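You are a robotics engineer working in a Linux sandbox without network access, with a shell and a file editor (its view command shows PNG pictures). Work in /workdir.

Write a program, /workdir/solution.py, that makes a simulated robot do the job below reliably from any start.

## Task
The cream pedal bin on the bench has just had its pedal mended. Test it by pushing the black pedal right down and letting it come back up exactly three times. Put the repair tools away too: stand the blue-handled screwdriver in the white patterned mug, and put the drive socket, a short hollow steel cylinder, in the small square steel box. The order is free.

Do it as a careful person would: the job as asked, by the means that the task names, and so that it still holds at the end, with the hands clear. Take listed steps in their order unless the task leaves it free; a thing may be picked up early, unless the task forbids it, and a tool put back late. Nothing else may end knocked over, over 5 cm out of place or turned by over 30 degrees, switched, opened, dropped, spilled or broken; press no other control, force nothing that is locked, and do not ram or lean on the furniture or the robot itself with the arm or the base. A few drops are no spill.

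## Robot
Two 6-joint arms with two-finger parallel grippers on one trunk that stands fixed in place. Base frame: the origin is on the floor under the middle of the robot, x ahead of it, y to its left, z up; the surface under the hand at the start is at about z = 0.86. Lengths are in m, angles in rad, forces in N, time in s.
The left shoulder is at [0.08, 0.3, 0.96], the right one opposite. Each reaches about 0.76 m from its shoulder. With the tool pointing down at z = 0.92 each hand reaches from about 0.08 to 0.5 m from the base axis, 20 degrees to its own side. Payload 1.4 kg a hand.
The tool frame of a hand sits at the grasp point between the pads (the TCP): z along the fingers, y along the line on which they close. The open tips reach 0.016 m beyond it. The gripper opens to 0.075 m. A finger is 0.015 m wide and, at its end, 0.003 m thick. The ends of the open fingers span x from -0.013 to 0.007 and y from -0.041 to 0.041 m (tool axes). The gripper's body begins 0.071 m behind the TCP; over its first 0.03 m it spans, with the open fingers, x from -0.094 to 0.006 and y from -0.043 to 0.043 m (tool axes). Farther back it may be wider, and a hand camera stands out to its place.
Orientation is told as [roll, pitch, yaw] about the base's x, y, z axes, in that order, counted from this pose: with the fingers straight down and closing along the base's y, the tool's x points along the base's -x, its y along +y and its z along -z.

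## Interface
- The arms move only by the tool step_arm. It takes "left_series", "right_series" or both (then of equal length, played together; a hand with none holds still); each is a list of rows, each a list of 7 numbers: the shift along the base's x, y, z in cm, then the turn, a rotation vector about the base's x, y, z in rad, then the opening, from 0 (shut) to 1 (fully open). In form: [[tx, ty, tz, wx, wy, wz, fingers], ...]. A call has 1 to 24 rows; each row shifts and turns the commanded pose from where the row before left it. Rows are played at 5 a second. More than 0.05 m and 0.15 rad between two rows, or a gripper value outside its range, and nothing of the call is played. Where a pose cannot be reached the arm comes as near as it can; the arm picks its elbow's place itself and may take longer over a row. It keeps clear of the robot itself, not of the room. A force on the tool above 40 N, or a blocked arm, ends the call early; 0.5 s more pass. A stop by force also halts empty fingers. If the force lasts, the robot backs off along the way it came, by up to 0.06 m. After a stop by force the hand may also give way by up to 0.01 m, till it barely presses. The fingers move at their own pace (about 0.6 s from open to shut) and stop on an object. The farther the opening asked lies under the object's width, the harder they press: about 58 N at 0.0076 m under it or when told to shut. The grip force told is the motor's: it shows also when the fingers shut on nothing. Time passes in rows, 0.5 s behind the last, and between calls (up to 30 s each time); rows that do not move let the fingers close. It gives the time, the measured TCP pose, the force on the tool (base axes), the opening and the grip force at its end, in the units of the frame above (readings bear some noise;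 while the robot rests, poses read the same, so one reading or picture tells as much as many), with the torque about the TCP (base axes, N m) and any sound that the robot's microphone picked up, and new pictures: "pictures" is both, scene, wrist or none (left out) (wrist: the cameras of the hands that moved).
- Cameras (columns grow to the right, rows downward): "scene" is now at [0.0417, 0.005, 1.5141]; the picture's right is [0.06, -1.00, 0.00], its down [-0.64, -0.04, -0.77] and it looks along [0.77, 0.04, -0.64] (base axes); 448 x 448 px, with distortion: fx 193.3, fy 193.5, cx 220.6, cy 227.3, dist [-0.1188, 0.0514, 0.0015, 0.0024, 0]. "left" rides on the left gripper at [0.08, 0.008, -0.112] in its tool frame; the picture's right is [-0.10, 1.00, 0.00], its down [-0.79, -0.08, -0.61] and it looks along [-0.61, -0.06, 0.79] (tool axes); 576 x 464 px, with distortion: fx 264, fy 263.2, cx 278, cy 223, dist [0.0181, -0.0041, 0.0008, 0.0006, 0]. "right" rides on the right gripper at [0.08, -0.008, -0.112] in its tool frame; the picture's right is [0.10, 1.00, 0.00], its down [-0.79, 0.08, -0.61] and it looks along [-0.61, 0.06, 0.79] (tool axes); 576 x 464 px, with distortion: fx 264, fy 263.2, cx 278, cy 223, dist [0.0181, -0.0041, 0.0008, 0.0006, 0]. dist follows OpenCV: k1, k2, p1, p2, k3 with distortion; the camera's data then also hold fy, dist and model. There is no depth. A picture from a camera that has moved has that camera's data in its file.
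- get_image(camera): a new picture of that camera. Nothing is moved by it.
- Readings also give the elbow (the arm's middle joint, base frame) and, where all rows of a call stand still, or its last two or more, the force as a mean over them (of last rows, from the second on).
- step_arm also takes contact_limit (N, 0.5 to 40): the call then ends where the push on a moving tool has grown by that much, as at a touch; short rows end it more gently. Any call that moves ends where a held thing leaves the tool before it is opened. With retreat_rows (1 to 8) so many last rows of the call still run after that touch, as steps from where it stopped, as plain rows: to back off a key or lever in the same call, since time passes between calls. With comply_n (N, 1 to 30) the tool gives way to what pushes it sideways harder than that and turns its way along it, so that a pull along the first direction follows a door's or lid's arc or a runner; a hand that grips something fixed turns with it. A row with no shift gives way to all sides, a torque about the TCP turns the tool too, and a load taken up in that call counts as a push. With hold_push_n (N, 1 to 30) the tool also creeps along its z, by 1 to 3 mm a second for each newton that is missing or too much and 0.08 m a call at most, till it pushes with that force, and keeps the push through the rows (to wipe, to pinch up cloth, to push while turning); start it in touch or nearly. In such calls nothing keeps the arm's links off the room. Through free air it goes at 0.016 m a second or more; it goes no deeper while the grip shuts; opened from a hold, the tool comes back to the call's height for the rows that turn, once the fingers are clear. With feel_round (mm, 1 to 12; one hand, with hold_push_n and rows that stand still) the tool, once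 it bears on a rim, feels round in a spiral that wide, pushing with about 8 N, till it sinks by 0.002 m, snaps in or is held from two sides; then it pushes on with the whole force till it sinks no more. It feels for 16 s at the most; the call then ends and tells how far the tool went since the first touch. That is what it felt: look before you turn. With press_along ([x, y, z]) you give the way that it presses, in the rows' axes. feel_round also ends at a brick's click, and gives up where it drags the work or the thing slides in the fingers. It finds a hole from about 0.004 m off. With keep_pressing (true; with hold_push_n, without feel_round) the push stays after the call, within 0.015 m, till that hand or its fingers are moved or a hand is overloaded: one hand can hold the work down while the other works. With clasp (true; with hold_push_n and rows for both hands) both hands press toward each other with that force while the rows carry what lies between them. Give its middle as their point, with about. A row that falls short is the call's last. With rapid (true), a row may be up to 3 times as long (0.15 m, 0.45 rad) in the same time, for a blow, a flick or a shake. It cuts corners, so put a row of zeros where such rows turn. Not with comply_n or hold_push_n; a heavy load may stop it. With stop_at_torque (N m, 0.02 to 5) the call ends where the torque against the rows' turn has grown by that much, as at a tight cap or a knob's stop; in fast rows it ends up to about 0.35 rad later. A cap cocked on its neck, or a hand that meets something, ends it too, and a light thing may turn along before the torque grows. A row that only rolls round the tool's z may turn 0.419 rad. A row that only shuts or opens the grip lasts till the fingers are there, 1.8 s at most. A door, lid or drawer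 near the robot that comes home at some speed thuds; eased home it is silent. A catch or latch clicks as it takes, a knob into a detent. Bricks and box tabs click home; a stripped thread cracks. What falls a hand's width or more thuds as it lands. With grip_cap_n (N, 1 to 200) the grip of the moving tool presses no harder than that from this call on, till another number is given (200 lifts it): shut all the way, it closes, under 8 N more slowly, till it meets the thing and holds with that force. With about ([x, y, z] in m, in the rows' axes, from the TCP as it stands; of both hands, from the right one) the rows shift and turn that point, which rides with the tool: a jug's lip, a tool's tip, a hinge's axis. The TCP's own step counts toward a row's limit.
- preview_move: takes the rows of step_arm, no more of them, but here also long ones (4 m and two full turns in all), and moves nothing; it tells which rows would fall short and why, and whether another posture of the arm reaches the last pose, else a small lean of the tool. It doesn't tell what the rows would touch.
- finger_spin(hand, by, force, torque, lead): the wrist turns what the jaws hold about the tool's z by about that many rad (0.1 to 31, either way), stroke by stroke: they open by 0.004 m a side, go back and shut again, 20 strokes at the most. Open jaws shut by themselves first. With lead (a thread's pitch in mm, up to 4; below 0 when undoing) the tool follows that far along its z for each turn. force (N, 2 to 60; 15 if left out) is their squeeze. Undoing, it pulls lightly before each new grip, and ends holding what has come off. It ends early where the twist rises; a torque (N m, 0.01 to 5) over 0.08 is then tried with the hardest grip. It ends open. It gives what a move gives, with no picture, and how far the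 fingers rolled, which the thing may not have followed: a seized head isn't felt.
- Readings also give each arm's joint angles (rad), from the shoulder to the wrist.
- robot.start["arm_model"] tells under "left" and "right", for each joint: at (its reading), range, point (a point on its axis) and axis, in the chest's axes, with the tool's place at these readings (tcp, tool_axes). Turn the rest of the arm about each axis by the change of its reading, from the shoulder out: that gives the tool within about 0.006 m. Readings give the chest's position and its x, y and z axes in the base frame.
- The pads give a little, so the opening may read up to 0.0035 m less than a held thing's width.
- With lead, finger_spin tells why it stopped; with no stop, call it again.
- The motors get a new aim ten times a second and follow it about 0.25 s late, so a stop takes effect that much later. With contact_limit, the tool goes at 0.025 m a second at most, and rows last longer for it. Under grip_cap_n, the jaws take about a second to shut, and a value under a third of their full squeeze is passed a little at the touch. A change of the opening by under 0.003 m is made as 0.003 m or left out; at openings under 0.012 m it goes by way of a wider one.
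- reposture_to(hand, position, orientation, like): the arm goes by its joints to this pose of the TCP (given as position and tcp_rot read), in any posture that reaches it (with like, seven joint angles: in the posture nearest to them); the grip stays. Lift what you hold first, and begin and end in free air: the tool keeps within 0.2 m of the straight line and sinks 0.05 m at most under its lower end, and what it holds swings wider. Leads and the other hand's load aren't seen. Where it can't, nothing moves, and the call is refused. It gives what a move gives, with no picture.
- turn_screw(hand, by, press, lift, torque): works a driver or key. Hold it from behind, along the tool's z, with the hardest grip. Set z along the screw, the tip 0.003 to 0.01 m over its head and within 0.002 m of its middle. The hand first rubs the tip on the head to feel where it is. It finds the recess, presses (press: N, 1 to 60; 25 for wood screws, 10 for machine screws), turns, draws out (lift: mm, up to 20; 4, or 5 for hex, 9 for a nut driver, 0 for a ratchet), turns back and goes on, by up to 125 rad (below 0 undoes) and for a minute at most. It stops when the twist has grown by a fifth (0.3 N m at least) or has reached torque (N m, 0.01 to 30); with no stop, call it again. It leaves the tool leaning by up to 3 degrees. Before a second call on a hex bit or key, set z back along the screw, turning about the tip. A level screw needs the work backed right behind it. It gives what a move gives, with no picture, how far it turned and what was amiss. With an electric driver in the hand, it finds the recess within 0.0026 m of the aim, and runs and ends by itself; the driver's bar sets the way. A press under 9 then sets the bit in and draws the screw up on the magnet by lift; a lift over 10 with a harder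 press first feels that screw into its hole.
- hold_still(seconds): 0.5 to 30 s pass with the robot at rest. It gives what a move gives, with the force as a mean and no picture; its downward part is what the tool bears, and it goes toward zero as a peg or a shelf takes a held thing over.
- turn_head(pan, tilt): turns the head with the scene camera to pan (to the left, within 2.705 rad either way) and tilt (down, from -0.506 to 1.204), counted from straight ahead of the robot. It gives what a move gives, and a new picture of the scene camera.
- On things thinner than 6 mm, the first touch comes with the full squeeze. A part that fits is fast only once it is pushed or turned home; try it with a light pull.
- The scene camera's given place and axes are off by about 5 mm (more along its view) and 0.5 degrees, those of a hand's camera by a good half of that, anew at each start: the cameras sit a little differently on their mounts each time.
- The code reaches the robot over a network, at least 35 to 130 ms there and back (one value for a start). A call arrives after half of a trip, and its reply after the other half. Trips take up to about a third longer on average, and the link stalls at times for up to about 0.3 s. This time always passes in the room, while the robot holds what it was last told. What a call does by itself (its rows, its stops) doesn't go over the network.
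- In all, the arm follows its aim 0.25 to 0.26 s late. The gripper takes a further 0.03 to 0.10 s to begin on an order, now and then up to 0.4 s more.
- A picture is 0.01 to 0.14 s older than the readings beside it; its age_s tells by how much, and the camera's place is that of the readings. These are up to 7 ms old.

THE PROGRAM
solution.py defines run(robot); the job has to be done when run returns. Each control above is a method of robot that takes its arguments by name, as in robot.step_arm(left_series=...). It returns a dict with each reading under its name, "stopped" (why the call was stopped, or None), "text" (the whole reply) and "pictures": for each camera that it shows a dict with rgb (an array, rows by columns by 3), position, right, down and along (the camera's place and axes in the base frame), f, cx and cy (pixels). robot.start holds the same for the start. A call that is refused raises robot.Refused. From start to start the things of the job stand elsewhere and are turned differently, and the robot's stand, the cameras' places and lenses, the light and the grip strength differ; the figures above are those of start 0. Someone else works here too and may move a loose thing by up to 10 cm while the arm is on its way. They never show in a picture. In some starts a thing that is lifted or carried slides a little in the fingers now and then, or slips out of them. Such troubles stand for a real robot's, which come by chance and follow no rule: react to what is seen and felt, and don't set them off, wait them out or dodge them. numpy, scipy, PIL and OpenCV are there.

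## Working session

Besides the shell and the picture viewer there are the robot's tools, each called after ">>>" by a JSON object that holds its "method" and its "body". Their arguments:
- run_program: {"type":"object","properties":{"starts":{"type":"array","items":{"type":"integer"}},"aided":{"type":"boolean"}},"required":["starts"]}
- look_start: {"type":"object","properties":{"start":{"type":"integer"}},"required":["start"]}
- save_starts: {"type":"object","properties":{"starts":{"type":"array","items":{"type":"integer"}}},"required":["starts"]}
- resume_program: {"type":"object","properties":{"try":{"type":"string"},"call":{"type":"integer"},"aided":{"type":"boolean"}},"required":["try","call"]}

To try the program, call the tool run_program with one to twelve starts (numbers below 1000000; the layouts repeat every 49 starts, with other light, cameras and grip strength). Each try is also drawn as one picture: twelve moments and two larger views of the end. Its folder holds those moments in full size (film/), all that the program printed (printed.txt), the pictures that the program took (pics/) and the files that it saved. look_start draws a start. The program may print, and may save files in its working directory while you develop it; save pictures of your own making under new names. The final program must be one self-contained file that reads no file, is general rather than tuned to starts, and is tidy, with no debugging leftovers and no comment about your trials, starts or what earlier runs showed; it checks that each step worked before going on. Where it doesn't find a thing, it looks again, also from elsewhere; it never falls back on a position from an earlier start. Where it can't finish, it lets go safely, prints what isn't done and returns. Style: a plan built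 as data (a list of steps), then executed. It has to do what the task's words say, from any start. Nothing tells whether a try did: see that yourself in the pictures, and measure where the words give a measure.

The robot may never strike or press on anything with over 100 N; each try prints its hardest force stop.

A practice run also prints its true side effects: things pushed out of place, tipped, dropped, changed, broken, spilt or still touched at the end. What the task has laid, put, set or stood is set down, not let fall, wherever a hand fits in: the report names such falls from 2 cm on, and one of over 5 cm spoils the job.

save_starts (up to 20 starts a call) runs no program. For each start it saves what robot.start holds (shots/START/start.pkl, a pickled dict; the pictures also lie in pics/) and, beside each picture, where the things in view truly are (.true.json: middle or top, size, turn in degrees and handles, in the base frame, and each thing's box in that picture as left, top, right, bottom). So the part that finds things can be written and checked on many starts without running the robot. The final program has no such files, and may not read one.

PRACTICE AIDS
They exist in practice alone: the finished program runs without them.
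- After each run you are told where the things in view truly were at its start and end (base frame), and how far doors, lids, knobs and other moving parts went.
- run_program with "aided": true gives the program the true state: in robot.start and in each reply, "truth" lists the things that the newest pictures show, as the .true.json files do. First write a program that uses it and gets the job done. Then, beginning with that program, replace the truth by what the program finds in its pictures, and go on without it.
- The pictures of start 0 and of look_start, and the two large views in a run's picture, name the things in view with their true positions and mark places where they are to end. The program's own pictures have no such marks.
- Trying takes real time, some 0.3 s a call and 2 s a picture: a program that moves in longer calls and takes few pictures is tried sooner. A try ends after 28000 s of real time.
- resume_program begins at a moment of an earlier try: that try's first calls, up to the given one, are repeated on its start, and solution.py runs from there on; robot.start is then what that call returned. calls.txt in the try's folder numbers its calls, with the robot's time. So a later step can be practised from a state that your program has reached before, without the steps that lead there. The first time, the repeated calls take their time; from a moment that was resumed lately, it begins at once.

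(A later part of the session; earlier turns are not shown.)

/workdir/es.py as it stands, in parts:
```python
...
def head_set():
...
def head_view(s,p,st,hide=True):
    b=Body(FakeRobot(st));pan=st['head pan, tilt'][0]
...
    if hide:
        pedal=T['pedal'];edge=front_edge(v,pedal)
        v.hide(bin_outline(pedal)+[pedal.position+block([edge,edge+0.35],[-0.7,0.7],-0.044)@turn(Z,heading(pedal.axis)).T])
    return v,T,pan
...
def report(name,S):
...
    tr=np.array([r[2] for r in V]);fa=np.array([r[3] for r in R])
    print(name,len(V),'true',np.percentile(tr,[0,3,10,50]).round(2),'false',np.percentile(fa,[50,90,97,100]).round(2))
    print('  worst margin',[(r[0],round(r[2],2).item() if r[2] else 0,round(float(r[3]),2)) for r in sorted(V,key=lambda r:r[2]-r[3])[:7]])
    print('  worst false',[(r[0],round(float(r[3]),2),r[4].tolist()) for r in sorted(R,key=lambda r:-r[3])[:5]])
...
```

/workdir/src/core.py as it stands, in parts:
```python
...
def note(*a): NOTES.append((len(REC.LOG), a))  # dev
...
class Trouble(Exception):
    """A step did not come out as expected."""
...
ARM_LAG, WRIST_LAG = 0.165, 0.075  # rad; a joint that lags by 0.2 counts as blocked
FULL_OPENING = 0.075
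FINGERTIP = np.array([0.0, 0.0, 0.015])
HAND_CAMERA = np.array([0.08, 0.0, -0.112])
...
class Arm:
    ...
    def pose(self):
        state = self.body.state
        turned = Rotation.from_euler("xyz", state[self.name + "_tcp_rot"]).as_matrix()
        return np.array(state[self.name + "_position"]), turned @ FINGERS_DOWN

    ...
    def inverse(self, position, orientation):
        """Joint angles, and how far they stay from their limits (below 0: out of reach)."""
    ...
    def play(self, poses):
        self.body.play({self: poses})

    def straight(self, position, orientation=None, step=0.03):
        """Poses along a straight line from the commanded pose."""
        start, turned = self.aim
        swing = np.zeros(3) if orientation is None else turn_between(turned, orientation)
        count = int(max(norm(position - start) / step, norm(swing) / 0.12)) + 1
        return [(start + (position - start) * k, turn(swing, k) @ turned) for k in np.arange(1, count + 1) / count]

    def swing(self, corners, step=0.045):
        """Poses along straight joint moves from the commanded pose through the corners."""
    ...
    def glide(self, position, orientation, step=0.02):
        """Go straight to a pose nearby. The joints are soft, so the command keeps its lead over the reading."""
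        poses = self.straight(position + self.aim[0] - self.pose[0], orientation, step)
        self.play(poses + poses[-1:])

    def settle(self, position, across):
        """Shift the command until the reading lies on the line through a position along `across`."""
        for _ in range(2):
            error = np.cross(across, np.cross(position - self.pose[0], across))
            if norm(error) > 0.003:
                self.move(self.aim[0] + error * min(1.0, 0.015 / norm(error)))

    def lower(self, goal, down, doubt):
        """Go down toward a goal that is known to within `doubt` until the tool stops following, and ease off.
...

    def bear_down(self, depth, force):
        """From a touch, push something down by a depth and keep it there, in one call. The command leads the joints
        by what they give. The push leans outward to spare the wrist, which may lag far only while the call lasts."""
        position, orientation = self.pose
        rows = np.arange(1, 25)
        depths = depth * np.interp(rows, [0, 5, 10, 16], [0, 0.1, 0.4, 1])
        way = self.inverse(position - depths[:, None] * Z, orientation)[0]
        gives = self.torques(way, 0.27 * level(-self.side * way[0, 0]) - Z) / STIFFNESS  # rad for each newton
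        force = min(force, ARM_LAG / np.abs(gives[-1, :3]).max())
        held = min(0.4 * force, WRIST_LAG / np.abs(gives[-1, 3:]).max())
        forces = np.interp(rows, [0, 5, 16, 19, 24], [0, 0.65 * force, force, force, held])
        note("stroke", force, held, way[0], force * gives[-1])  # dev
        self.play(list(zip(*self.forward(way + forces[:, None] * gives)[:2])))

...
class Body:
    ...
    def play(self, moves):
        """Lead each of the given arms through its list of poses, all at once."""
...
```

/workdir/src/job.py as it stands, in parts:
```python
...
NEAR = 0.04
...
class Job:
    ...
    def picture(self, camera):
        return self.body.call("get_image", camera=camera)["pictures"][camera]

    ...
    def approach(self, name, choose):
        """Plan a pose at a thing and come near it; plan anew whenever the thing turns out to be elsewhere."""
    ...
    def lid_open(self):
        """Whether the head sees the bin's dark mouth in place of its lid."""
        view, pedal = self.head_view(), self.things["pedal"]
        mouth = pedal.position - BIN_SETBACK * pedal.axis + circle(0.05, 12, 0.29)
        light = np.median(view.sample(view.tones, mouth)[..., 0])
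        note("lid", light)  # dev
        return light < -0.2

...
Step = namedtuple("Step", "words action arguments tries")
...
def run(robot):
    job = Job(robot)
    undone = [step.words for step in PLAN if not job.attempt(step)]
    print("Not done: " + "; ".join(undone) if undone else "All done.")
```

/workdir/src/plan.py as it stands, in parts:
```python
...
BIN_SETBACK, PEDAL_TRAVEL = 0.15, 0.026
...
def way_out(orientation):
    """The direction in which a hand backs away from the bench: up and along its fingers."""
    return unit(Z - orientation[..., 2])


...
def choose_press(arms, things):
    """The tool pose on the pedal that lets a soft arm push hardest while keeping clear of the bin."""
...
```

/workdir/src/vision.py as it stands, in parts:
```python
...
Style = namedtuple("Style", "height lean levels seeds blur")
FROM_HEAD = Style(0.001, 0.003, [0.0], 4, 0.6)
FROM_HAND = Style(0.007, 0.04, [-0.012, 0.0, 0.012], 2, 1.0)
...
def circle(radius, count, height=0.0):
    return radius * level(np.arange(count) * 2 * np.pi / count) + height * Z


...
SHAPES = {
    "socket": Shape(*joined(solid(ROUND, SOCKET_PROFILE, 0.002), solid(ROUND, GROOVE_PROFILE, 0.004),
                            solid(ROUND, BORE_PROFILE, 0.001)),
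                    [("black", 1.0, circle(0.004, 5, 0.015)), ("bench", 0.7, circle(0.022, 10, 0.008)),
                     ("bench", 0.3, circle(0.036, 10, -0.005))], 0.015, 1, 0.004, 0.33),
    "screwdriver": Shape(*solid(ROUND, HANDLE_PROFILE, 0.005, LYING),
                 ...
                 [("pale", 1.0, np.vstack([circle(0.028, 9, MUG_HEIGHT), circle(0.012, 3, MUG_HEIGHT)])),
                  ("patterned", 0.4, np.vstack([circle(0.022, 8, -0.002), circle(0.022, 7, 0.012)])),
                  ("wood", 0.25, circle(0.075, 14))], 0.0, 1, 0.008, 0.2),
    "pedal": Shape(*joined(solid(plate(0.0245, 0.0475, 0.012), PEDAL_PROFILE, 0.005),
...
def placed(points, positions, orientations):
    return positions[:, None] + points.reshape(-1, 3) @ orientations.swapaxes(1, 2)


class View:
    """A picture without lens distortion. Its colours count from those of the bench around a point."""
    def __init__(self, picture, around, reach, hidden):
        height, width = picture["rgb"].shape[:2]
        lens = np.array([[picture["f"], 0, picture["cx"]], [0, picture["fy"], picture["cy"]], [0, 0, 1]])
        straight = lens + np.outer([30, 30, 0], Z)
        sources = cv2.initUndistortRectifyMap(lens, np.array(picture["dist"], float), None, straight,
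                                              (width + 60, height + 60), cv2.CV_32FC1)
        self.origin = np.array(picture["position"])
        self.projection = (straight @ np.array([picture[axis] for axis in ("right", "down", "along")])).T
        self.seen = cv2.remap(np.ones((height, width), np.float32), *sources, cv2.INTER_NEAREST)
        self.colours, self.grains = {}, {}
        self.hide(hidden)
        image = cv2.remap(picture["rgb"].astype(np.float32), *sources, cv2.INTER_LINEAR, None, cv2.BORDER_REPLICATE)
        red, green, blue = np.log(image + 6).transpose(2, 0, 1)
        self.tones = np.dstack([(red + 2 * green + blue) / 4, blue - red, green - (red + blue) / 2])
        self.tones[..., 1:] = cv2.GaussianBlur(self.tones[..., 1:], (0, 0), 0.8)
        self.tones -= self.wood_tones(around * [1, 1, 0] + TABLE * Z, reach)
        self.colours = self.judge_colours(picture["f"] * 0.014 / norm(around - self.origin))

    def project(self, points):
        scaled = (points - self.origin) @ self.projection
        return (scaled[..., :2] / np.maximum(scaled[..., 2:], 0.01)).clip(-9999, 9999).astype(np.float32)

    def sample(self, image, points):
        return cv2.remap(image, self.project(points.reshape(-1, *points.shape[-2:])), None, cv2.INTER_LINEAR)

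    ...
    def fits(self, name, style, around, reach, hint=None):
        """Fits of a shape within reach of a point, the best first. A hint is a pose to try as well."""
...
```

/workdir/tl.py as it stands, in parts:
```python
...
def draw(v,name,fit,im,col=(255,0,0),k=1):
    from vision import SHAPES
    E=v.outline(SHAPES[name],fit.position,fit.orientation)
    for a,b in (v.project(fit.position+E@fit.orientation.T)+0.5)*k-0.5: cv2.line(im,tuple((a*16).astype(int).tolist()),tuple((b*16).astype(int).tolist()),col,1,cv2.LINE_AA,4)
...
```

```bash
cd /workdir && cat src/job.py; cat src/extra.py
```

```text
from vision import *  # dev

# ---------------------------------------------------------------- the job

THINGS = ["pedal", "mug", "screwdriver", "box", "socket"]
HEAD_TILT = 0.85
NEAR = 0.04


def thing_of(name, fit):
    if name == "mug":
        return Thing(fit.position + MUG_HEIGHT * (fit.orientation[:, 2] - Z), Z)
    return Thing(fit.position, Z if name == "socket" else level(heading(fit.orientation[:, 0])))


def on_bench(name, thing):
    """The thing at the height at which it must really rest."""
    return Thing(np.r_[thing.position[:2], TABLE + SHAPES[name].rest], thing.axis)


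class Job:
    def __init__(self, robot):
        self.body = Body(robot)
        self.arms = self.body.arms
        self.pan = self.body.state["head pan, tilt"][0]
        self.things, self.lost, self.edge = {}, set(THINGS), None
        self.holds = {}  # arm: name of the tool, and where it lies in the tool frame
        self.parks = {arm: np.array([-abs(arm.azimuth(arm.aim[0])) - 1.05, 0.05, 1.65, 1.1, np.pi / 2, 0])
                      for arm in self.arms}
        self.stowed, self.presses = set(), 0

    # ---- looking

    def picture(self, camera):
        return self.body.call("get_image", camera=camera)["pictures"][camera]

    def head_view(self):
        hidden = [part for arm in self.arms for part in arm_outline(arm)]
        return View(self.picture("scene"), 0.55 * level(self.pan) + TABLE * Z, 0.35, hidden)

    def hand_view(self, arm, point):
        return View(self.picture(arm.name), point, 0.1, hand_outline(arm) + load_outline(arm))

    def glance(self):
        """Place the things on the bench anew from a head picture. One that an arm hides keeps its place."""
        view = self.head_view()
        for name in THINGS:
            if name in self.stowed or any(name == held for held, _ in self.holds.values()):
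                continue
            shape, fits = SHAPES[name], []
            known = name not in self.lost
            if known:
                place = on_bench(name, self.things[name])
                covered = view.sample(view.seen, place.position + shape.edges[:, 0] @ turn(Z, heading(place.axis)).T)
                fits = view.fits(name, FROM_HEAD, place.position, 0.13)
            if not known or covered.mean() > 0.9:
                if not fits or fits[0].score < shape.good:
                    fits = view.fits(name, FROM_HEAD, 0.55 * level(self.pan) + (TABLE + shape.rest) * Z, 0.6)
                if fits and fits[0].score >= shape.good:
                    self.things[name] = on_bench(name, thing_of(name, fits[0]))
                    self.lost.discard(name)
                else:
                    self.lost.add(name)
                note("glance", name, fits[0] if fits else None)  # dev
            if name == "pedal" and name in self.things:
                pedal = self.things[name]
                self.edge = self.edge or front_edge(view, pedal)
                beyond = block([self.edge, self.edge + 0.35], [-0.7, 0.7], -shape.rest) @ turn(Z, heading(pedal.axis)).T
                view.hide(bin_outline(pedal) + [pedal.position + beyond])

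    def spot(self, view, name, hint=None):
        """Find a thing in a hand's picture: where it was just seen, or else around its known place."""
        shape, expected = SHAPES[name], self.things[name]
        fit = hint and view.refine(shape, hint, FOLLOWING)
        if not fit or fit.score < max(shape.good, 0.6 * hint.score):
            hint = hint or Fit(0, expected.position, turn(Z, heading(expected.axis)))
            fit = view.fits(name, FROM_HAND, hint.position, 0.13, hint)[0]
        note("spot", name, fit)  # dev
        if fit.score < shape.good:
            raise Trouble(f"the hand's camera does not see the {name}")
        self.things[name] = on_bench(name, thing_of(name, fit))
        return fit

    def survey(self):
        self.body.call("turn_head", pan=self.pan, tilt=HEAD_TILT)
        self.glance()
        if self.lost:
            raise Trouble(f"not found: {', '.join(sorted(self.lost))}")

    # ---- moving

    def posts(self):
        return posts_of(self.things, self.stowed | {name for name, _ in self.holds.values()})

    def raise_hands(self):
        """Lift both hands from where they start, and swing them out of the head's view."""
        for arm in self.arms:
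            arm.get_in_step()
        self.body.play({arm: arm.straight(arm.aim[0] + 0.08 * Z, step=0.045) for arm in self.arms})
        self.body.play({arm: arm.swing([self.parks[arm]]) for arm in self.arms})

    def park(self, keep=None):
        for arm in self.arms:
            position, orientation = arm.forward(self.parks[arm])[:2]
            if arm is not keep and norm(arm.aim[0] - position) > 0.03:
                arm.travel(position, orientation, self.posts())

    def close_in(self, name, choice):
        """Come near a pose that was planned for a thing, looking at the thing from two distances.
        Gives the pose that goes with the thing as the hand sees it; None if the plan no longer fits."""
        _, arm, position, orientation = choice
        planned, fit = self.things[name], None
        self.park(keep=arm)
        for distance in (HOVER, NEAR):
            camera = position + orientation @ HAND_CAMERA - planned.position
            while unit(camera + distance * way_out(orientation))[2] < 0.33 and distance < HOVER:
                distance += 0.01
            if fit:
                arm.glide(position + distance * way_out(orientation), orientation)
            else:
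                arm.travel(position + distance * way_out(orientation), orientation, self.posts())
            fit = self.spot(self.hand_view(arm, planned.position), name, fit)
            seen = thing_of(name, fit)
            spin = heading(turn(Z, -heading(planned.axis)) @ seen.axis) if name == "screwdriver" else 0.0
            position = seen.position + turn(Z, spin) @ (choice.position - planned.position)
            orientation = turn(Z, spin) @ choice.orientation
            moved = norm((seen.position - planned.position)[:2]) > 0.03 or abs(spin) > 0.25
            if moved or arm.inverse(position, orientation)[1] < 0:
                arm.move(arm.aim[0] + (HOVER - distance) * way_out(orientation))
                return None
        return position, orientation

    def approach(self, name, choose):
        """Plan a pose at a thing and come near it; plan anew whenever the thing turns out to be elsewhere."""
        self.glance()
        if name in self.lost:
            raise Trouble(f"the {name} is not to be seen")
        for _ in range(4):
            choice = choose()
            if not np.isfinite(choice.cost):
                raise Trouble(f"no hand can work at the {name}")
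            note("choice", name, choice)  # dev
            pose = self.close_in(name, choice)
            if pose:
                return choice.arm, *pose
        raise Trouble(f"the {name} is not seen at any one place")

    # ---- the tools

    def pick_up(self, name):
        def choose():
            choice, self.direct = choose_grasp(self.arms, name, self.things)
            choice.arm.grip = WORK_OPENING / FULL_OPENING
            return choice

        arm, position, orientation = self.approach(name, choose)
        arm.glide(position, orientation, step=0.01)
        arm.settle(position, across=Z)
        hold = in_hand(Thing(grasp_centre(position, orientation), self.things[name].axis), *arm.pose)
        note("grasp", name, position, arm.pose[0], arm.aim[0])  # dev
        arm.set_grip(0.0)
        if not 0.015 < arm.opening < 0.034:
            arm.set_grip(WORK_OPENING)
            raise Trouble(f"the fingers did not get the {name}")
        hold = Thing(hold.position * [1, 0, 1], unit(hold.axis * [1, 0, 1]))
        self.holds[arm], arm.load = (name, hold), spheres_of(name, hold)
        arm.grasp_height = arm.pose[0][2]
        arm.move(arm.aim[0] + 0.045 * Z, step=0.015)
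        return arm

    def let_go(self, arm, opening):
        del self.holds[arm]
        arm.load = NO_LOAD
        arm.set_grip(opening)

    def set_down(self, arm, goal):
        """Set what is held on the bench at this tool pose."""
        name, hold = self.holds[arm]
        arm.travel(goal.position + 0.035 * Z, goal.orientation, self.posts())
        arm.lower(goal.position, -Z, 0.02)
        position, orientation = arm.pose
        axis = Z if name == "socket" else level(heading(orientation @ hold.axis))
        self.things[name] = on_bench(name, Thing(position + orientation @ hold.position, axis))
        self.let_go(arm, 0.05)
        arm.move(arm.aim[0] + HOVER * way_out(orientation), step=0.02)

    def put_in_box(self, arm):
        _, hold = self.holds[arm]
        upright = arm.aim[1]
        _, position, orientation = self.approach("box", lambda: into_box(arm, hold, upright, self.things))
        arm.glide(position + 0.032 * Z, orientation)
        arm.settle(position, across=Z)
        if arm.lower(position, -Z, 0.006) > 0.012:
            raise Trouble("the socket stops short of the box's floor")
        self.let_go(arm, 0.037)
        arm.move(arm.aim[0] + 0.035 * Z, step=0.012)
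        arm.glide(position + HOVER * way_out(orientation), orientation)
        view = self.hand_view(arm, position)
        box = self.spot(view, "box")
        fits = view.fits("boxed socket", FOLLOWING._replace(levels=[0.0], seeds=3), box.position + 0.018 * Z, 0.028)
        note("boxed", fits[:1])  # dev
        if not fits or fits[0].score < 0.25:
            raise Trouble("the socket is not seen in the box")

    def stand_in_mug(self, arm):
        self.glance()
        for _ in range(3):
            mug, goal = self.things["mug"], into_mug(arm, self.holds[arm][1], None, self.things)
            if not np.isfinite(goal.cost):
                raise Trouble("the screwdriver cannot be stood in the mug from this grasp")
            lookout = choose_view(arm, mug.position + 0.07 * Z, self.posts(), 0.2, 0.5,
                                  goal._replace(position=goal.position + 0.12 * Z))
            arm.travel(lookout.position, lookout.orientation, self.posts())
            self.measure_hold(arm, mug.position)
            seen = thing_of("mug", self.spot(self.hand_view(arm, mug.position), "mug"))
            if norm((seen.position - mug.position)[:2]) < 0.04:
                break
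        goal = into_mug(arm, self.holds[arm][1], None, self.things)
        note("choice", "mug", goal)  # dev
        if not np.isfinite(goal.cost):
            raise Trouble("the screwdriver cannot be stood in the mug from this grasp")
        position, down = goal.position + (seen.position[2] - TABLE) * Z, goal.orientation @ self.holds[arm][1].axis
        arm.travel(position - 0.135 * down, goal.orientation, self.posts())
        arm.glide(position - 0.12 * down, goal.orientation)
        arm.settle(position, across=down)
        self.picture("scene")  # dev
        if arm.lower(position, down, 0.015) > 0.025:
            raise Trouble("the screwdriver stops short of the mug's floor")
        self.picture("scene"), self.picture(arm.name)  # dev
        self.let_go(arm, WORK_OPENING)
        arm.move(arm.aim[0] - 0.07 * goal.orientation[:, 2] + 0.02 * Z, step=0.015)
        self.picture("scene"), self.picture(arm.name)  # dev

    def measure_hold(self, arm, around):
        """See how the screwdriver lies in the fingers now."""
        name, hold = self.holds[arm]
        position, orientation = arm.pose
        view = View(self.picture(arm.name), around, 0.1, hand_outline(arm))
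        lying = Rotation.align_vectors([orientation @ hold.axis], [X])[0].as_matrix()
        fit = view.refine(SHAPES[name], Fit(0, position + orientation @ hold.position, lying), IN_HAND)
        seen = in_hand(Thing(fit.position, fit.orientation[:, 0]), position, orientation)
        note("hold", fit.score, hold, seen)  # dev
        if fit.score > 0.25:
            self.holds[arm], arm.load = (name, seen), spheres_of(name, seen)

    def put_away(self, name):
        for _ in range(3):
            arm = next((arm for arm, (held, _) in self.holds.items() if held == name), None) or self.pick_up(name)
            hold = self.holds[arm][1]
            if self.direct and np.isfinite(INTO[name](arm, hold, arm.aim[1], self.things).cost):
                {"socket": self.put_in_box, "screwdriver": self.stand_in_mug}[name](arm)
                self.stowed.add(name)
                return
            relay = choose_relay(self.arms, arm, name, hold, arm.aim[1], self.things)
            note("choice", "relay", relay)  # dev
            if not np.isfinite(relay.cost):
                break
            self.set_down(arm, relay)
        raise Trouble(f"no hand can bring the {name} to the {HOME_OF[name]}")

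    # ---- the pedal

    def lid_open(self):
        """Whether the head sees the bin's dark mouth in place of its lid."""
        view, pedal = self.head_view(), self.things["pedal"]
        mouth = pedal.position - BIN_SETBACK * pedal.axis + circle(0.05, 12, 0.29)
        light = np.median(view.sample(view.tones, mouth)[..., 0])
        note("lid", light)  # dev
        return light < -0.2

    def press_pedal(self, number):
        def choose():
            choice = choose_press(self.arms, self.things)
            choice.arm.grip = 0.0
            return choice

        arm, position, orientation = self.approach("pedal", choose)
        arm.glide(position + 0.012 * Z, orientation, step=0.012)
        arm.settle(position, across=Z)
        arm.lower(position - 0.004 * Z, -Z, 0.006)
        touch = arm.pose
        self.picture(arm.name)  # dev
        self.body.sounds = ""
        try:
            arm.bear_down(PEDAL_TRAVEL + 0.005, 18.5)
            shift = arm.pose[0] - touch[0] + (arm.pose[1] - touch[1]) @ FINGERTIP
            note("push", shift, arm.inverse(*arm.aim)[0] - arm.inverse(*arm.pose)[0], self.body.sounds)  # dev
            opened = self.lid_open()
            self.picture(arm.name)  # dev
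        finally:
            self.presses += "click" in self.body.sounds
        arm.play(arm.swing([arm.inverse(touch[0] + 0.004 * Z, touch[1])[0]], 0.015))
        arm.glide(position + NEAR * way_out(orientation), orientation)
        note("released", self.body.sounds)  # dev
        if self.lid_open():
            raise Trouble("the lid has not come down")

    # ---- running the plan

    def recover(self):
        """After a trouble: note what has left the fingers, back away from the bench and clear the view."""
        for arm in self.arms:
            if arm in self.holds and arm.opening < 0.012:
                name, hold = self.holds[arm]
                position, orientation = arm.pose
                self.things[name] = on_bench(name, Thing(position + orientation @ hold.position, self.things[name].axis))
                self.lost.add(name)
                self.let_go(arm, 0.0)
            if norm(arm.aim[0] - arm.forward(self.parks[arm])[0]) > 0.03:
                arm.move(arm.aim[0] + (0.06 * Z if arm in self.holds else 0.07 * way_out(arm.aim[1])), step=0.02)
            arm.get_in_step()
        self.park(keep=next(iter(self.holds), None))

    def attempt(self, step):
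        for _ in range(step.tries):
            try:
                step.action(self, *step.arguments)
                return True
            except Trouble as trouble:
                print(f"{step.words}: {trouble}")
            try:
                self.recover()
            except Trouble as trouble:
                print(f"backing away: {trouble}")
        return False


Step = namedtuple("Step", "words action arguments tries")

PLAN = [
    Step("clear the view", Job.raise_hands, (), 1),
    Step("find the things", Job.survey, (), 2),
    Step("put the socket in the box", Job.put_away, ("socket",), 3),
    Step("stand the screwdriver in the mug", Job.put_away, ("screwdriver",), 3),
    Step("first press of the pedal", Job.press_pedal, (1,), 1),
    Step("second press of the pedal", Job.press_pedal, (2,), 1),
    Step("third press of the pedal", Job.press_pedal, (3,), 1),
    Step("take the hands away", Job.park, (), 2),
]


def run(robot):
    job = Job(robot)
    undone = [step.words for step in PLAN if not job.attempt(step)]
    print("Not done: " + "; ".join(undone) if undone else "All done.")

PLAN=[s for s in PLAN if s.words in ("clear the view","find the things","first press of the pedal")]
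```

```bash
cd /workdir && cat es.py && cat tl.py && cat pn.py && cat vz.py
```

```text
"""head-camera evaluation"""
import sys;sys.path.insert(0,'/workdir')
from tl import *
import vision
from vision import *
import re
def head_set():
    out=[]
    for d in sorted(glob.glob('/workdir/shots/*'),key=lambda d:int(d.split('/')[-1])):
        st=pickle.load(open(d+'/start.pkl','rb'));out.append((d.split('/')[-1],int(d.split('/')[-1]),st['pictures']['scene'],{k:v for k,v in st.items() if k!='pictures'}))
    seen=set()
    for run in sorted(glob.glob('/workdir/runs/*')):
        n,s=map(int,re.findall(r'\d+',run.split('/')[-1]))
        if n<17 or s in seen or not os.path.exists(run+'/log.pkl'): continue
        seen.add(s);t,h,p,st=load(run)[0];out.append((f'r{s}',s,p,{k:v for k,v in st.items() if k!='pictures'}))
    return out
def head_view(s,p,st,hide=True):
    b=Body(FakeRobot(st));pan=st['head pan, tilt'][0]
    v=View(p,0.55*level(pan)+TABLE*Z,0.35,[x for a in b.arms for x in arm_outline(a)]);T=layout(s)
    if hide:
        pedal=T['pedal'];edge=front_edge(v,pedal)
        v.hide(bin_outline(pedal)+[pedal.position+block([edge,edge+0.35],[-0.7,0.7],-0.044)@turn(Z,heading(pedal.axis)).T])
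    return v,T,pan
def score(item,name):
    tag,s,p,st=item;v,T,pan=head_view(s,p,st,name!='pedal');sh=SHAPES[name]
    if name not in T: return None
    t=T[name];vis=v.sample(v.seen,t.position+sh.edges[:,0]@turn(Z,heading(t.axis)).T).mean()
    fits=v.fits(name,FROM_HEAD,0.55*level(pan)+(TABLE+sh.rest)*Z,0.6)
    ok=lambda f:norm((f.position-t.position)[:2])<0.045 and (name not in('screwdriver','pedal') or f.orientation[:,0]@t.axis>0.9)
    bad=[f for f in fits if not ok(f)]
    return tag,vis,max([f.score for f in fits if ok(f)]+[0]),max([f.score for f in bad]+[0]),(bad[0].position[:2]-T['pedal'].position[:2]).round(2) if bad else None
def report(name,S):
    from multiprocessing import Pool;cv2.setNumThreads(0);R=[r for r in Pool(2).starmap(score,[(i,name) for i in S]) if r];V=[r for r in R if r[1]>0.93]
    tr=np.array([r[2] for r in V]);fa=np.array([r[3] for r in R])
    print(name,len(V),'true',np.percentile(tr,[0,3,10,50]).round(2),'false',np.percentile(fa,[50,90,97,100]).round(2))
    print('  worst margin',[(r[0],round(r[2],2).item() if r[2] else 0,round(float(r[3]),2)) for r in sorted(V,key=lambda r:r[2]-r[3])[:7]])
    print('  worst false',[(r[0],round(float(r[3]),2),r[4].tolist()) for r in sorted(R,key=lambda r:-r[3])[:5]])
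if __name__=='__main__':
    S=head_set()
    for name in sys.argv[1:]: report(name,S)
"""true layouts as Things"""
import sys;sys.path[:0]=['/workdir','/workdir/src']
from plan import *
import json,pickle,glob,os
def from_truth(L):
    T={}
    for t in L:
        n=t['name']
        if 'top' in t and 'goal' not in n:
            if 'mug' in n: T['mug']=Thing(np.r_[t['top'][:2],TABLE],Z)
            if 'back box' in n: T['box']=Thing(np.r_[t['top'][:2],TABLE],level(np.radians(t['yaw'])))
        if 'centre' not in t: continue
        c=np.array(t['centre']);d=level(np.radians(t.get('yaw',0)))
        if n=='pedal':
            ax=np.array(t['axis']);T['pedal']=Thing(np.r_[c[:2],0.904],unit(np.array([ax[1],-ax[0],0])))
        elif 'screwdriver' in n and 'goal' not in n: T['screwdriver']=Thing(c-d*(TIP_REACH-0.085),d)
        elif 'socket' in n and 'goal' not in n: T['socket']=Thing(c,Z if t['tilt']<30 or t['tilt']>150 else d)
        elif 'back box' in n: T['box']=Thing(np.r_[c[:2],TABLE],d)
        elif 'patterned mug' in n: T['mug']=Thing(np.r_[(c-0.0193*d)[:2],TABLE],Z)
    return T
def layout(s):
    L=[]
    for c in ['scene','left','right']: L+=json.load(open(f'/workdir/shots/{s%49}/pics/000_{c}.true.json'))['things']
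    for f in glob.glob(f'/workdir/extra/{s%49}.json'): L+=json.load(open(f))
    return from_truth(L)
def load(run):
    """list of (tag, camera name, picture, merged state) of a run"""
    st,L=pickle.load(open(f'{run}/log.pkl','rb'));state=dict(st);out=[]
    for e in L:
        state={**state,**e['reply']}
        for h,p in (e['reply'].get('pictures') or {}).items(): out.append((e['tag'],h,p,state))
    return out
class FakeRobot:
    def __init__(s,st): s.start=st
def hidden_by_arms(st,origin,pts):
    b=Body(FakeRobot(st));d=unit(np.asarray(pts)-origin)
    for a in b.arms:
        q=a.inverse(*a.pose)[0];p,R,e,w=a.forward(q)
        C=np.vstack([np.linspace(a.base,e,6),np.linspace(e,w,8),np.linspace(w,p-0.1*R[:,2]-0.04*R[:,0],5),p+FINGER_SPHERES[:,:3]@R.T,p+BODY_SPHERES[:,:3]@R.T])-origin
        if (norm(np.cross(C[:,None],d[None]))<0.052).any(): return True
    return False
def draw(v,name,fit,im,col=(255,0,0),k=1):
    from vision import SHAPES
    E=v.outline(SHAPES[name],fit.position,fit.orientation)
    for a,b in (v.project(fit.position+E@fit.orientation.T)+0.5)*k-0.5: cv2.line(im,tuple((a*16).astype(int).tolist()),tuple((b*16).astype(int).tolist()),col,1,cv2.LINE_AA,4)
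def straight(p,k=1):
    h,w=p['rgb'].shape[:2];K=np.array([[p['f'],0,p['cx']],[0,p['fy'],p['cy']],[0,0,1]])
    m=cv2.initUndistortRectifyMap(K,np.array(p['dist'],float),None,K+np.outer([30,30,0],Z),(w+60,h+60),cv2.CV_32FC1)
    return cv2.resize(cv2.remap(p['rgb'],*m,cv2.INTER_LINEAR),None,fx=k,fy=k,interpolation=cv2.INTER_CUBIC)
"""pn.py run kinds...: print notes"""
import pickle,sys,glob,numpy as np
np.set_printoptions(precision=3,suppress=True,linewidth=220)
def f(x):
    if isinstance(x,(float,np.floating)): return f'{x:.3f}'
    if isinstance(x,np.ndarray): return str(x) if x.ndim<2 else 'R'
    if isinstance(x,(list,tuple)): return '('+' '.join(map(f,x))+')'
    return str(x)
if __name__=='__main__':
  for run in sorted(glob.glob('runs/'+sys.argv[1])):
    print('==',run,open(run+'/printed.txt').read().strip()[:600])
    for i,n in pickle.load(open(run+'/notes.pkl','rb')):
        if n[0] in sys.argv[2:] or len(sys.argv)<3: print(i,*map(f,n))
import numpy as np,cv2,pickle
from PIL import Image
def grid(ims,name,cols=4,scale=1,labels=None):
    out=[]
    H=max(i.shape[0] for i in ims);W=max(i.shape[1] for i in ims)
    for k,im in enumerate(ims):
        if im.ndim==2: im=np.dstack([im]*3)
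        im=np.clip(im,0,255).astype(np.uint8)
        c=np.zeros((H,W,3),np.uint8);c[:im.shape[0],:im.shape[1]]=im
        c=cv2.resize(c,None,fx=scale,fy=scale,interpolation=cv2.INTER_CUBIC if scale>1 else cv2.INTER_AREA)
        cv2.putText(c,str(labels[k] if labels else k),(4,16),0,0.55,(255,0,0),2);out.append(c)
    while len(out)%cols: out.append(out[0]*0)
    Image.fromarray(np.vstack([np.hstack(out[i:i+cols]) for i in range(0,len(out),cols)])).save(name)
```

```bash
cd /workdir && export OMP_NUM_THREADS=1 OPENBLAS_NUM_THREADS=1 && time python es.py mug | tail -30
```

```text
mug 86 true [0.08 0.16 0.18 0.29] false [0.1  0.13 0.15 0.17]
  worst margin [('r46', 0.08, 0.08), ('28', 0.19, 0.15), ('4', 0.15, 0.11), ('70', 0.16, 0.1), ('r41', 0.17, 0.11), ('7', 0.16, 0.1), ('92', 0.17, 0.11)]
  worst false [('78', 0.17, [0.09, -0.36]), ('50', 0.17, [0.1, -0.33]), ('1', 0.16, [0.09, -0.31]), ('28', 0.15, [-0.01, 0.46]), ('77', 0.15, [-0.02, 0.45])]
real	0m27.097s
user	0m48.002s
sys	0m2.983s
```

```bash
cd /workdir && export OMP_NUM_THREADS=1 OPENBLAS_NUM_THREADS=1 && cat > /tmp/mv.py <<'E'
import sys;sys.path.insert(0,'/workdir')
from es import *
from vz import grid as G
S=head_set();ims=[];lab=[]
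for it in S:
    if it[0] in sys.argv[1:]:
        v,T,pan=head_view(*it[1:]);m=T['mug'].position
        u=v.project((m+0.05*Z)[None])[0].astype(int)
        k=5;im=straight(it[2],k).copy()
        f=v.fits('mug',FROM_HEAD,m,0.03)
        print(it[0],[round(float(x.score),2) for x in f], [ (c,round(float(v.sample(v.colours[c],placed(p,f[0].position[None],f[0].orientation[None])).mean()),2)) for c,w,p in SHAPES['mug'].cues] if f else None, (f[0].position-m).round(3) if f else None)
        a=im.copy()
        if f: draw(v,'mug',f[0],im,k=k)
        sl=np.s_[max(u[1]-30,0)*k:(u[1]+30)*k,max(u[0]-30,0)*k:(u[0]+30)*k]
        ims+=[a[sl],im[sl],cv2.resize((v.colours['pale']+1)*127,None,fx=k,fy=k)[sl]];lab+=[it[0]]*3
G(ims,'viz/a.png',6,1,lab)
E
python /tmp/mv.py r46 28 4 70 r41 7 92 r25
```

```text
4 [0.16, 0.16, 0.15, 0.15] [('pale', 1.0), ('patterned', -0.14), ('wood', 0.82)] [-0.005 -0.01  -0.001]
7 [0.24, 0.24, 0.24, 0.15] [('pale', 1.0), ('patterned', 0.61), ('wood', 0.58)] [ 0.017 -0.002 -0.   ]
28 [0.2, 0.2, 0.19, 0.18] [('pale', 1.0), ('patterned', 0.27), ('wood', 0.56)] [ 0.014  0.02  -0.   ]
70 [0.16, 0.16, 0.16, 0.15] [('pale', 1.0), ('patterned', -0.45), ('wood', 0.46)] [-0.005 -0.011  0.   ]
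92 [0.17, 0.17, 0.17, 0.17] [('pale', 1.0), ('patterned', 0.03), ('wood', 0.69)] [ 0.01  -0.012 -0.   ]
r46 [0.16, 0.08, 0.08, 0.07] [('pale', 1.0), ('patterned', 0.71), ('wood', 0.44)] [-0.     0.007  0.001]
r41 [0.17, 0.17, 0.16, 0.16] [('pale', 1.0), ('patterned', 0.19), ('wood', 0.35)] [0.004 0.    0.   ]
r25 [0.26, 0.26, 0.26, 0.25] [('pale', 1.0), ('patterned', 0.92), ('wood', 0.56)] [ 0.022  0.007 -0.   ]
```

View /workdir/viz/a.png

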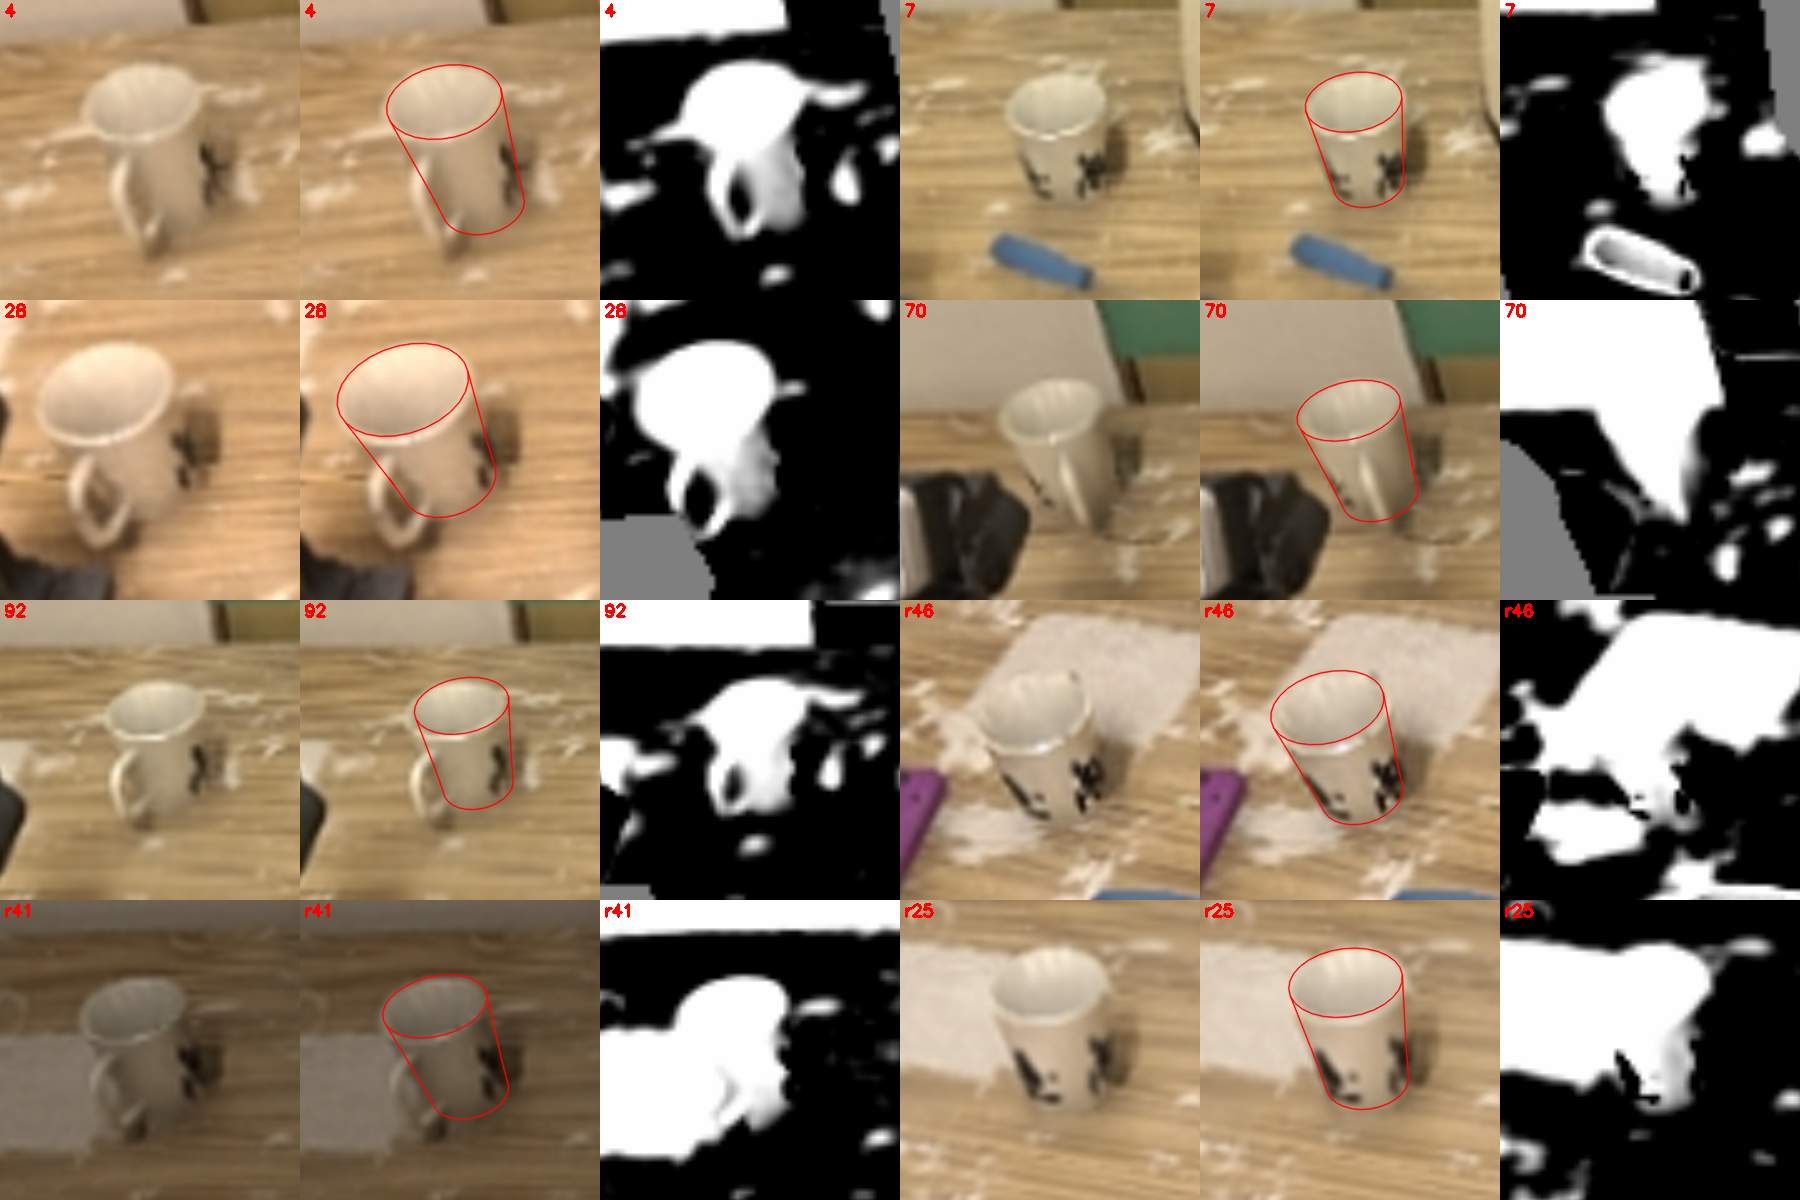

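```bash
cd /workdir && export OMP_NUM_THREADS=1 OPENBLAS_NUM_THREADS=1 && cat > /tmp/mt.py <<'E'
import sys;sys.path.insert(0,'/workdir')
import es
from es import *
S=head_set()
orig=View.judge_colours
pale=SHAPES['mug'].cues[0]
for k,pts,w,ww,seeds in [(2.0,circle(0.008,4,0.025),0.5,0.25,4),(2.0,circle(0.008,4,0.025),0.5,0.25,10),(2.4,circle(0.004,4,0.025),0.8,0.25,10),(2.0,circle(0.008,4,0.025),0.8,0.5,10)]:
    View.judge_colours=lambda s,p,k=k:orig(s,p*k)
    SHAPES['mug']=SHAPES['mug']._replace(cues=[pale,('patterned',w,pts),('wood',ww,circle(0.075,14))])
    es.FROM_HEAD=FROM_HEAD._replace(seeds=seeds)
    print(k,w,ww,seeds);report('mug',S)
E
time python /tmp/mt.py
```

```text
2.0 0.5 0.25 4
mug 86 true [0.18 0.2  0.23 0.31] false [0.12 0.17 0.19 0.21]
  worst margin [('28', 0.21, 0.17), ('r46', 0.18, 0.11), ('91', 0.19, 0.12), ('77', 0.26, 0.18), ('53', 0.22, 0.13), ('r41', 0.22, 0.13), ('70', 0.2, 0.11)]
  worst false [('67', 0.21, [0.12, -0.36]), ('18', 0.2, [0.13, -0.36]), ('78', 0.2, [0.09, -0.36]), ('1', 0.2, [0.09, -0.3]), ('65', 0.19, [0.1, 0.42])]
2.0 0.5 0.25 10
mug 86 true [0.18 0.2  0.23 0.32] false [0.12 0.17 0.2  0.23]
  worst margin [('28', 0.21, 0.17), ('77', 0.26, 0.2), ('r46', 0.18, 0.11), ('91', 0.19, 0.12), ('70', 0.2, 0.11), ('r41', 0.22, 0.13), ('4', 0.21, 0.11)]
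  worst false [('78', 0.23, [-0.05, 0.4]), ('67', 0.21, [0.12, -0.36]), ('18', 0.2, [0.13, -0.36]), ('77', 0.2, [-0.01, 0.45]), ('1', 0.2, [0.09, -0.3])]
2.4 0.8 0.25 10
mug 86 true [0.19 0.21 0.25 0.32] false [0.14 0.19 0.21 0.22]
  worst margin [('70', 0.2, 0.14), ('r46', 0.19, 0.12), ('77', 0.28, 0.21), ('28', 0.25, 0.17), ('89', 0.25, 0.16), ('63', 0.25, 0.16), ('40', 0.23, 0.14)]
  worst false [('78', 0.22, [-0.05, 0.4]), ('67', 0.22, [0.12, -0.36]), ('18', 0.22, [0.13, -0.36]), ('77', 0.21, [-0.02, 0.45]), ('26', 0.21, [-0.0, 0.41])]
2.0 0.8 0.5 10
mug 86 true [0.16 0.19 0.22 0.31] false [0.12 0.16 0.19 0.23]
  worst margin [('28', 0.21, 0.16), ('77', 0.23, 0.19), ('70', 0.16, 0.11), ('119', 0.17, 0.09), ('r46', 0.18, 0.1), ('91', 0.2, 0.11), ('r41', 0.21, 0.12)]
  worst false [('78', 0.23, [-0.05, 0.41]), ('67', 0.2, [0.12, -0.36]), ('18', 0.19, [0.13, -0.36]), ('77', 0.19, [-0.02, 0.45]), ('1', 0.18, [0.09, -0.3])]
real	1m56.098s
user	3m32.503s
sys	0m9.578s
```

```bash
cd /workdir && python - <<'E'
import re
p='src/vision.py';s=open(p).read()
s=s.replace('''("patterned", 0.4, np.vstack([circle(0.022, 8, -0.002), circle(0.022, 7, 0.012)])),
                  ("wood", 0.25, circle(0.075, 14))], 0.0, 1, 0.008, 0.2),''','''("patterned", 0.8, circle(0.004, 4, 0.025)), ("wood", 0.25, circle(0.075, 14))],
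                 0.0, 1, 0.008, 0.16),''')
s=s.replace('picture["f"] * 0.014 /','picture["f"] * 0.034 /')
s=s.replace('FROM_HEAD = Style(0.001, 0.003, [0.0], 4, 0.6)','FROM_HEAD = Style(0.001, 0.003, [0.0], 6, 0.6)')
open(p,'w').write(s)

p='src/job.py';s=open(p).read()
a=s.index('    def press_pedal(self, number):');b=s.index('    # ---- running the plan')
s=s[:a]+'''    def push_down(self, arm):
        """From a touch on the pedal, push until it clicks at the bottom; if need be harder, without letting go."""
        position, orientation = arm.pose
        self.body.sounds = ""
        try:
            for effort in (1.0, 1.1, 1.18):
                sunk = (position - arm.pose[0] + (orientation - arm.pose[1]) @ FINGERTIP)[2]
                arm.bear_down(max(PEDAL_TRAVEL + 0.005 - sunk, 0.008), effort)
                note("push", arm.pose[0] - position + (arm.pose[1] - orientation) @ FINGERTIP, arm.inverse(*arm.aim)[0] - arm.inverse(*arm.pose)[0], self.body.sounds)  # dev
                self.lid_open()  # dev
                if "click" in self.body.sounds:
                    return
            raise Trouble("the pedal does not go right down")
        finally:
            self.presses += "click" in self.body.sounds

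    def press_pedal(self, number):
        def choose():
            choice = choose_press(self.arms, self.things)
            choice.arm.grip = 0.0
            return choice

        while self.presses < number:
            arm, position, orientation = self.approach("pedal", choose)
            arm.glide(position + 0.012 * Z, orientation, step=0.012)
            arm.settle(position, across=Z)
            arm.lower(position - 0.004 * Z, -Z, 0.006)
            touch = arm.pose
            self.picture(arm.name)  # dev
            self.push_down(arm)
            arm.play(arm.swing([arm.inverse(touch[0] + 0.004 * Z, touch[1])[0]], 0.015))
            arm.glide(position + NEAR * way_out(orientation), orientation)
            note("released", self.body.sounds)  # dev
        if self.lid_open():
            raise Trouble("the pedal has not come back up: the lid is still open")

'''+s[b:]
a=s.index('PLAN = [');b=s.index('def run(robot)')
s=s[:a]+'''PLAN = [
    Step("clear the view", Job.raise_hands, (), 1),
    Step("find the things", Job.survey, (), 2),
    Step("put the socket in the box", Job.put_away, ("socket",), 3),
    Step("first press of the pedal", Job.press_pedal, (1,), 2),
    Step("second press of the pedal", Job.press_pedal, (2,), 2),
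    Step("third press of the pedal", Job.press_pedal, (3,), 2),
    Step("stand the screwdriver in the mug", Job.put_away, ("screwdriver",), 3),
    Step("take the hands away", Job.park, (), 2),
]


'''+s[b:]
s=s.replace("        arm.grasp_height = arm.pose[0][2]\n","")
open(p,'w').write(s)

p='src/core.py';s=open(p).read()
s=s.replace("def bear_down(self, depth, force):","def bear_down(self, depth, effort):")
s=s.replace("force = min(force, ARM_LAG / np.abs(gives[-1, :3]).max())","force = effort * min(PUSH, ARM_LAG / np.abs(gives[-1, :3]).max())")
s=s.replace("FULL_OPENING = 0.075\n","PUSH = 18.5  # N\nFULL_OPENING = 0.075\n")
open(p,'w').write(s)
E
rm src/extra.py; python build.py dev
```

```text
1186 lines
```

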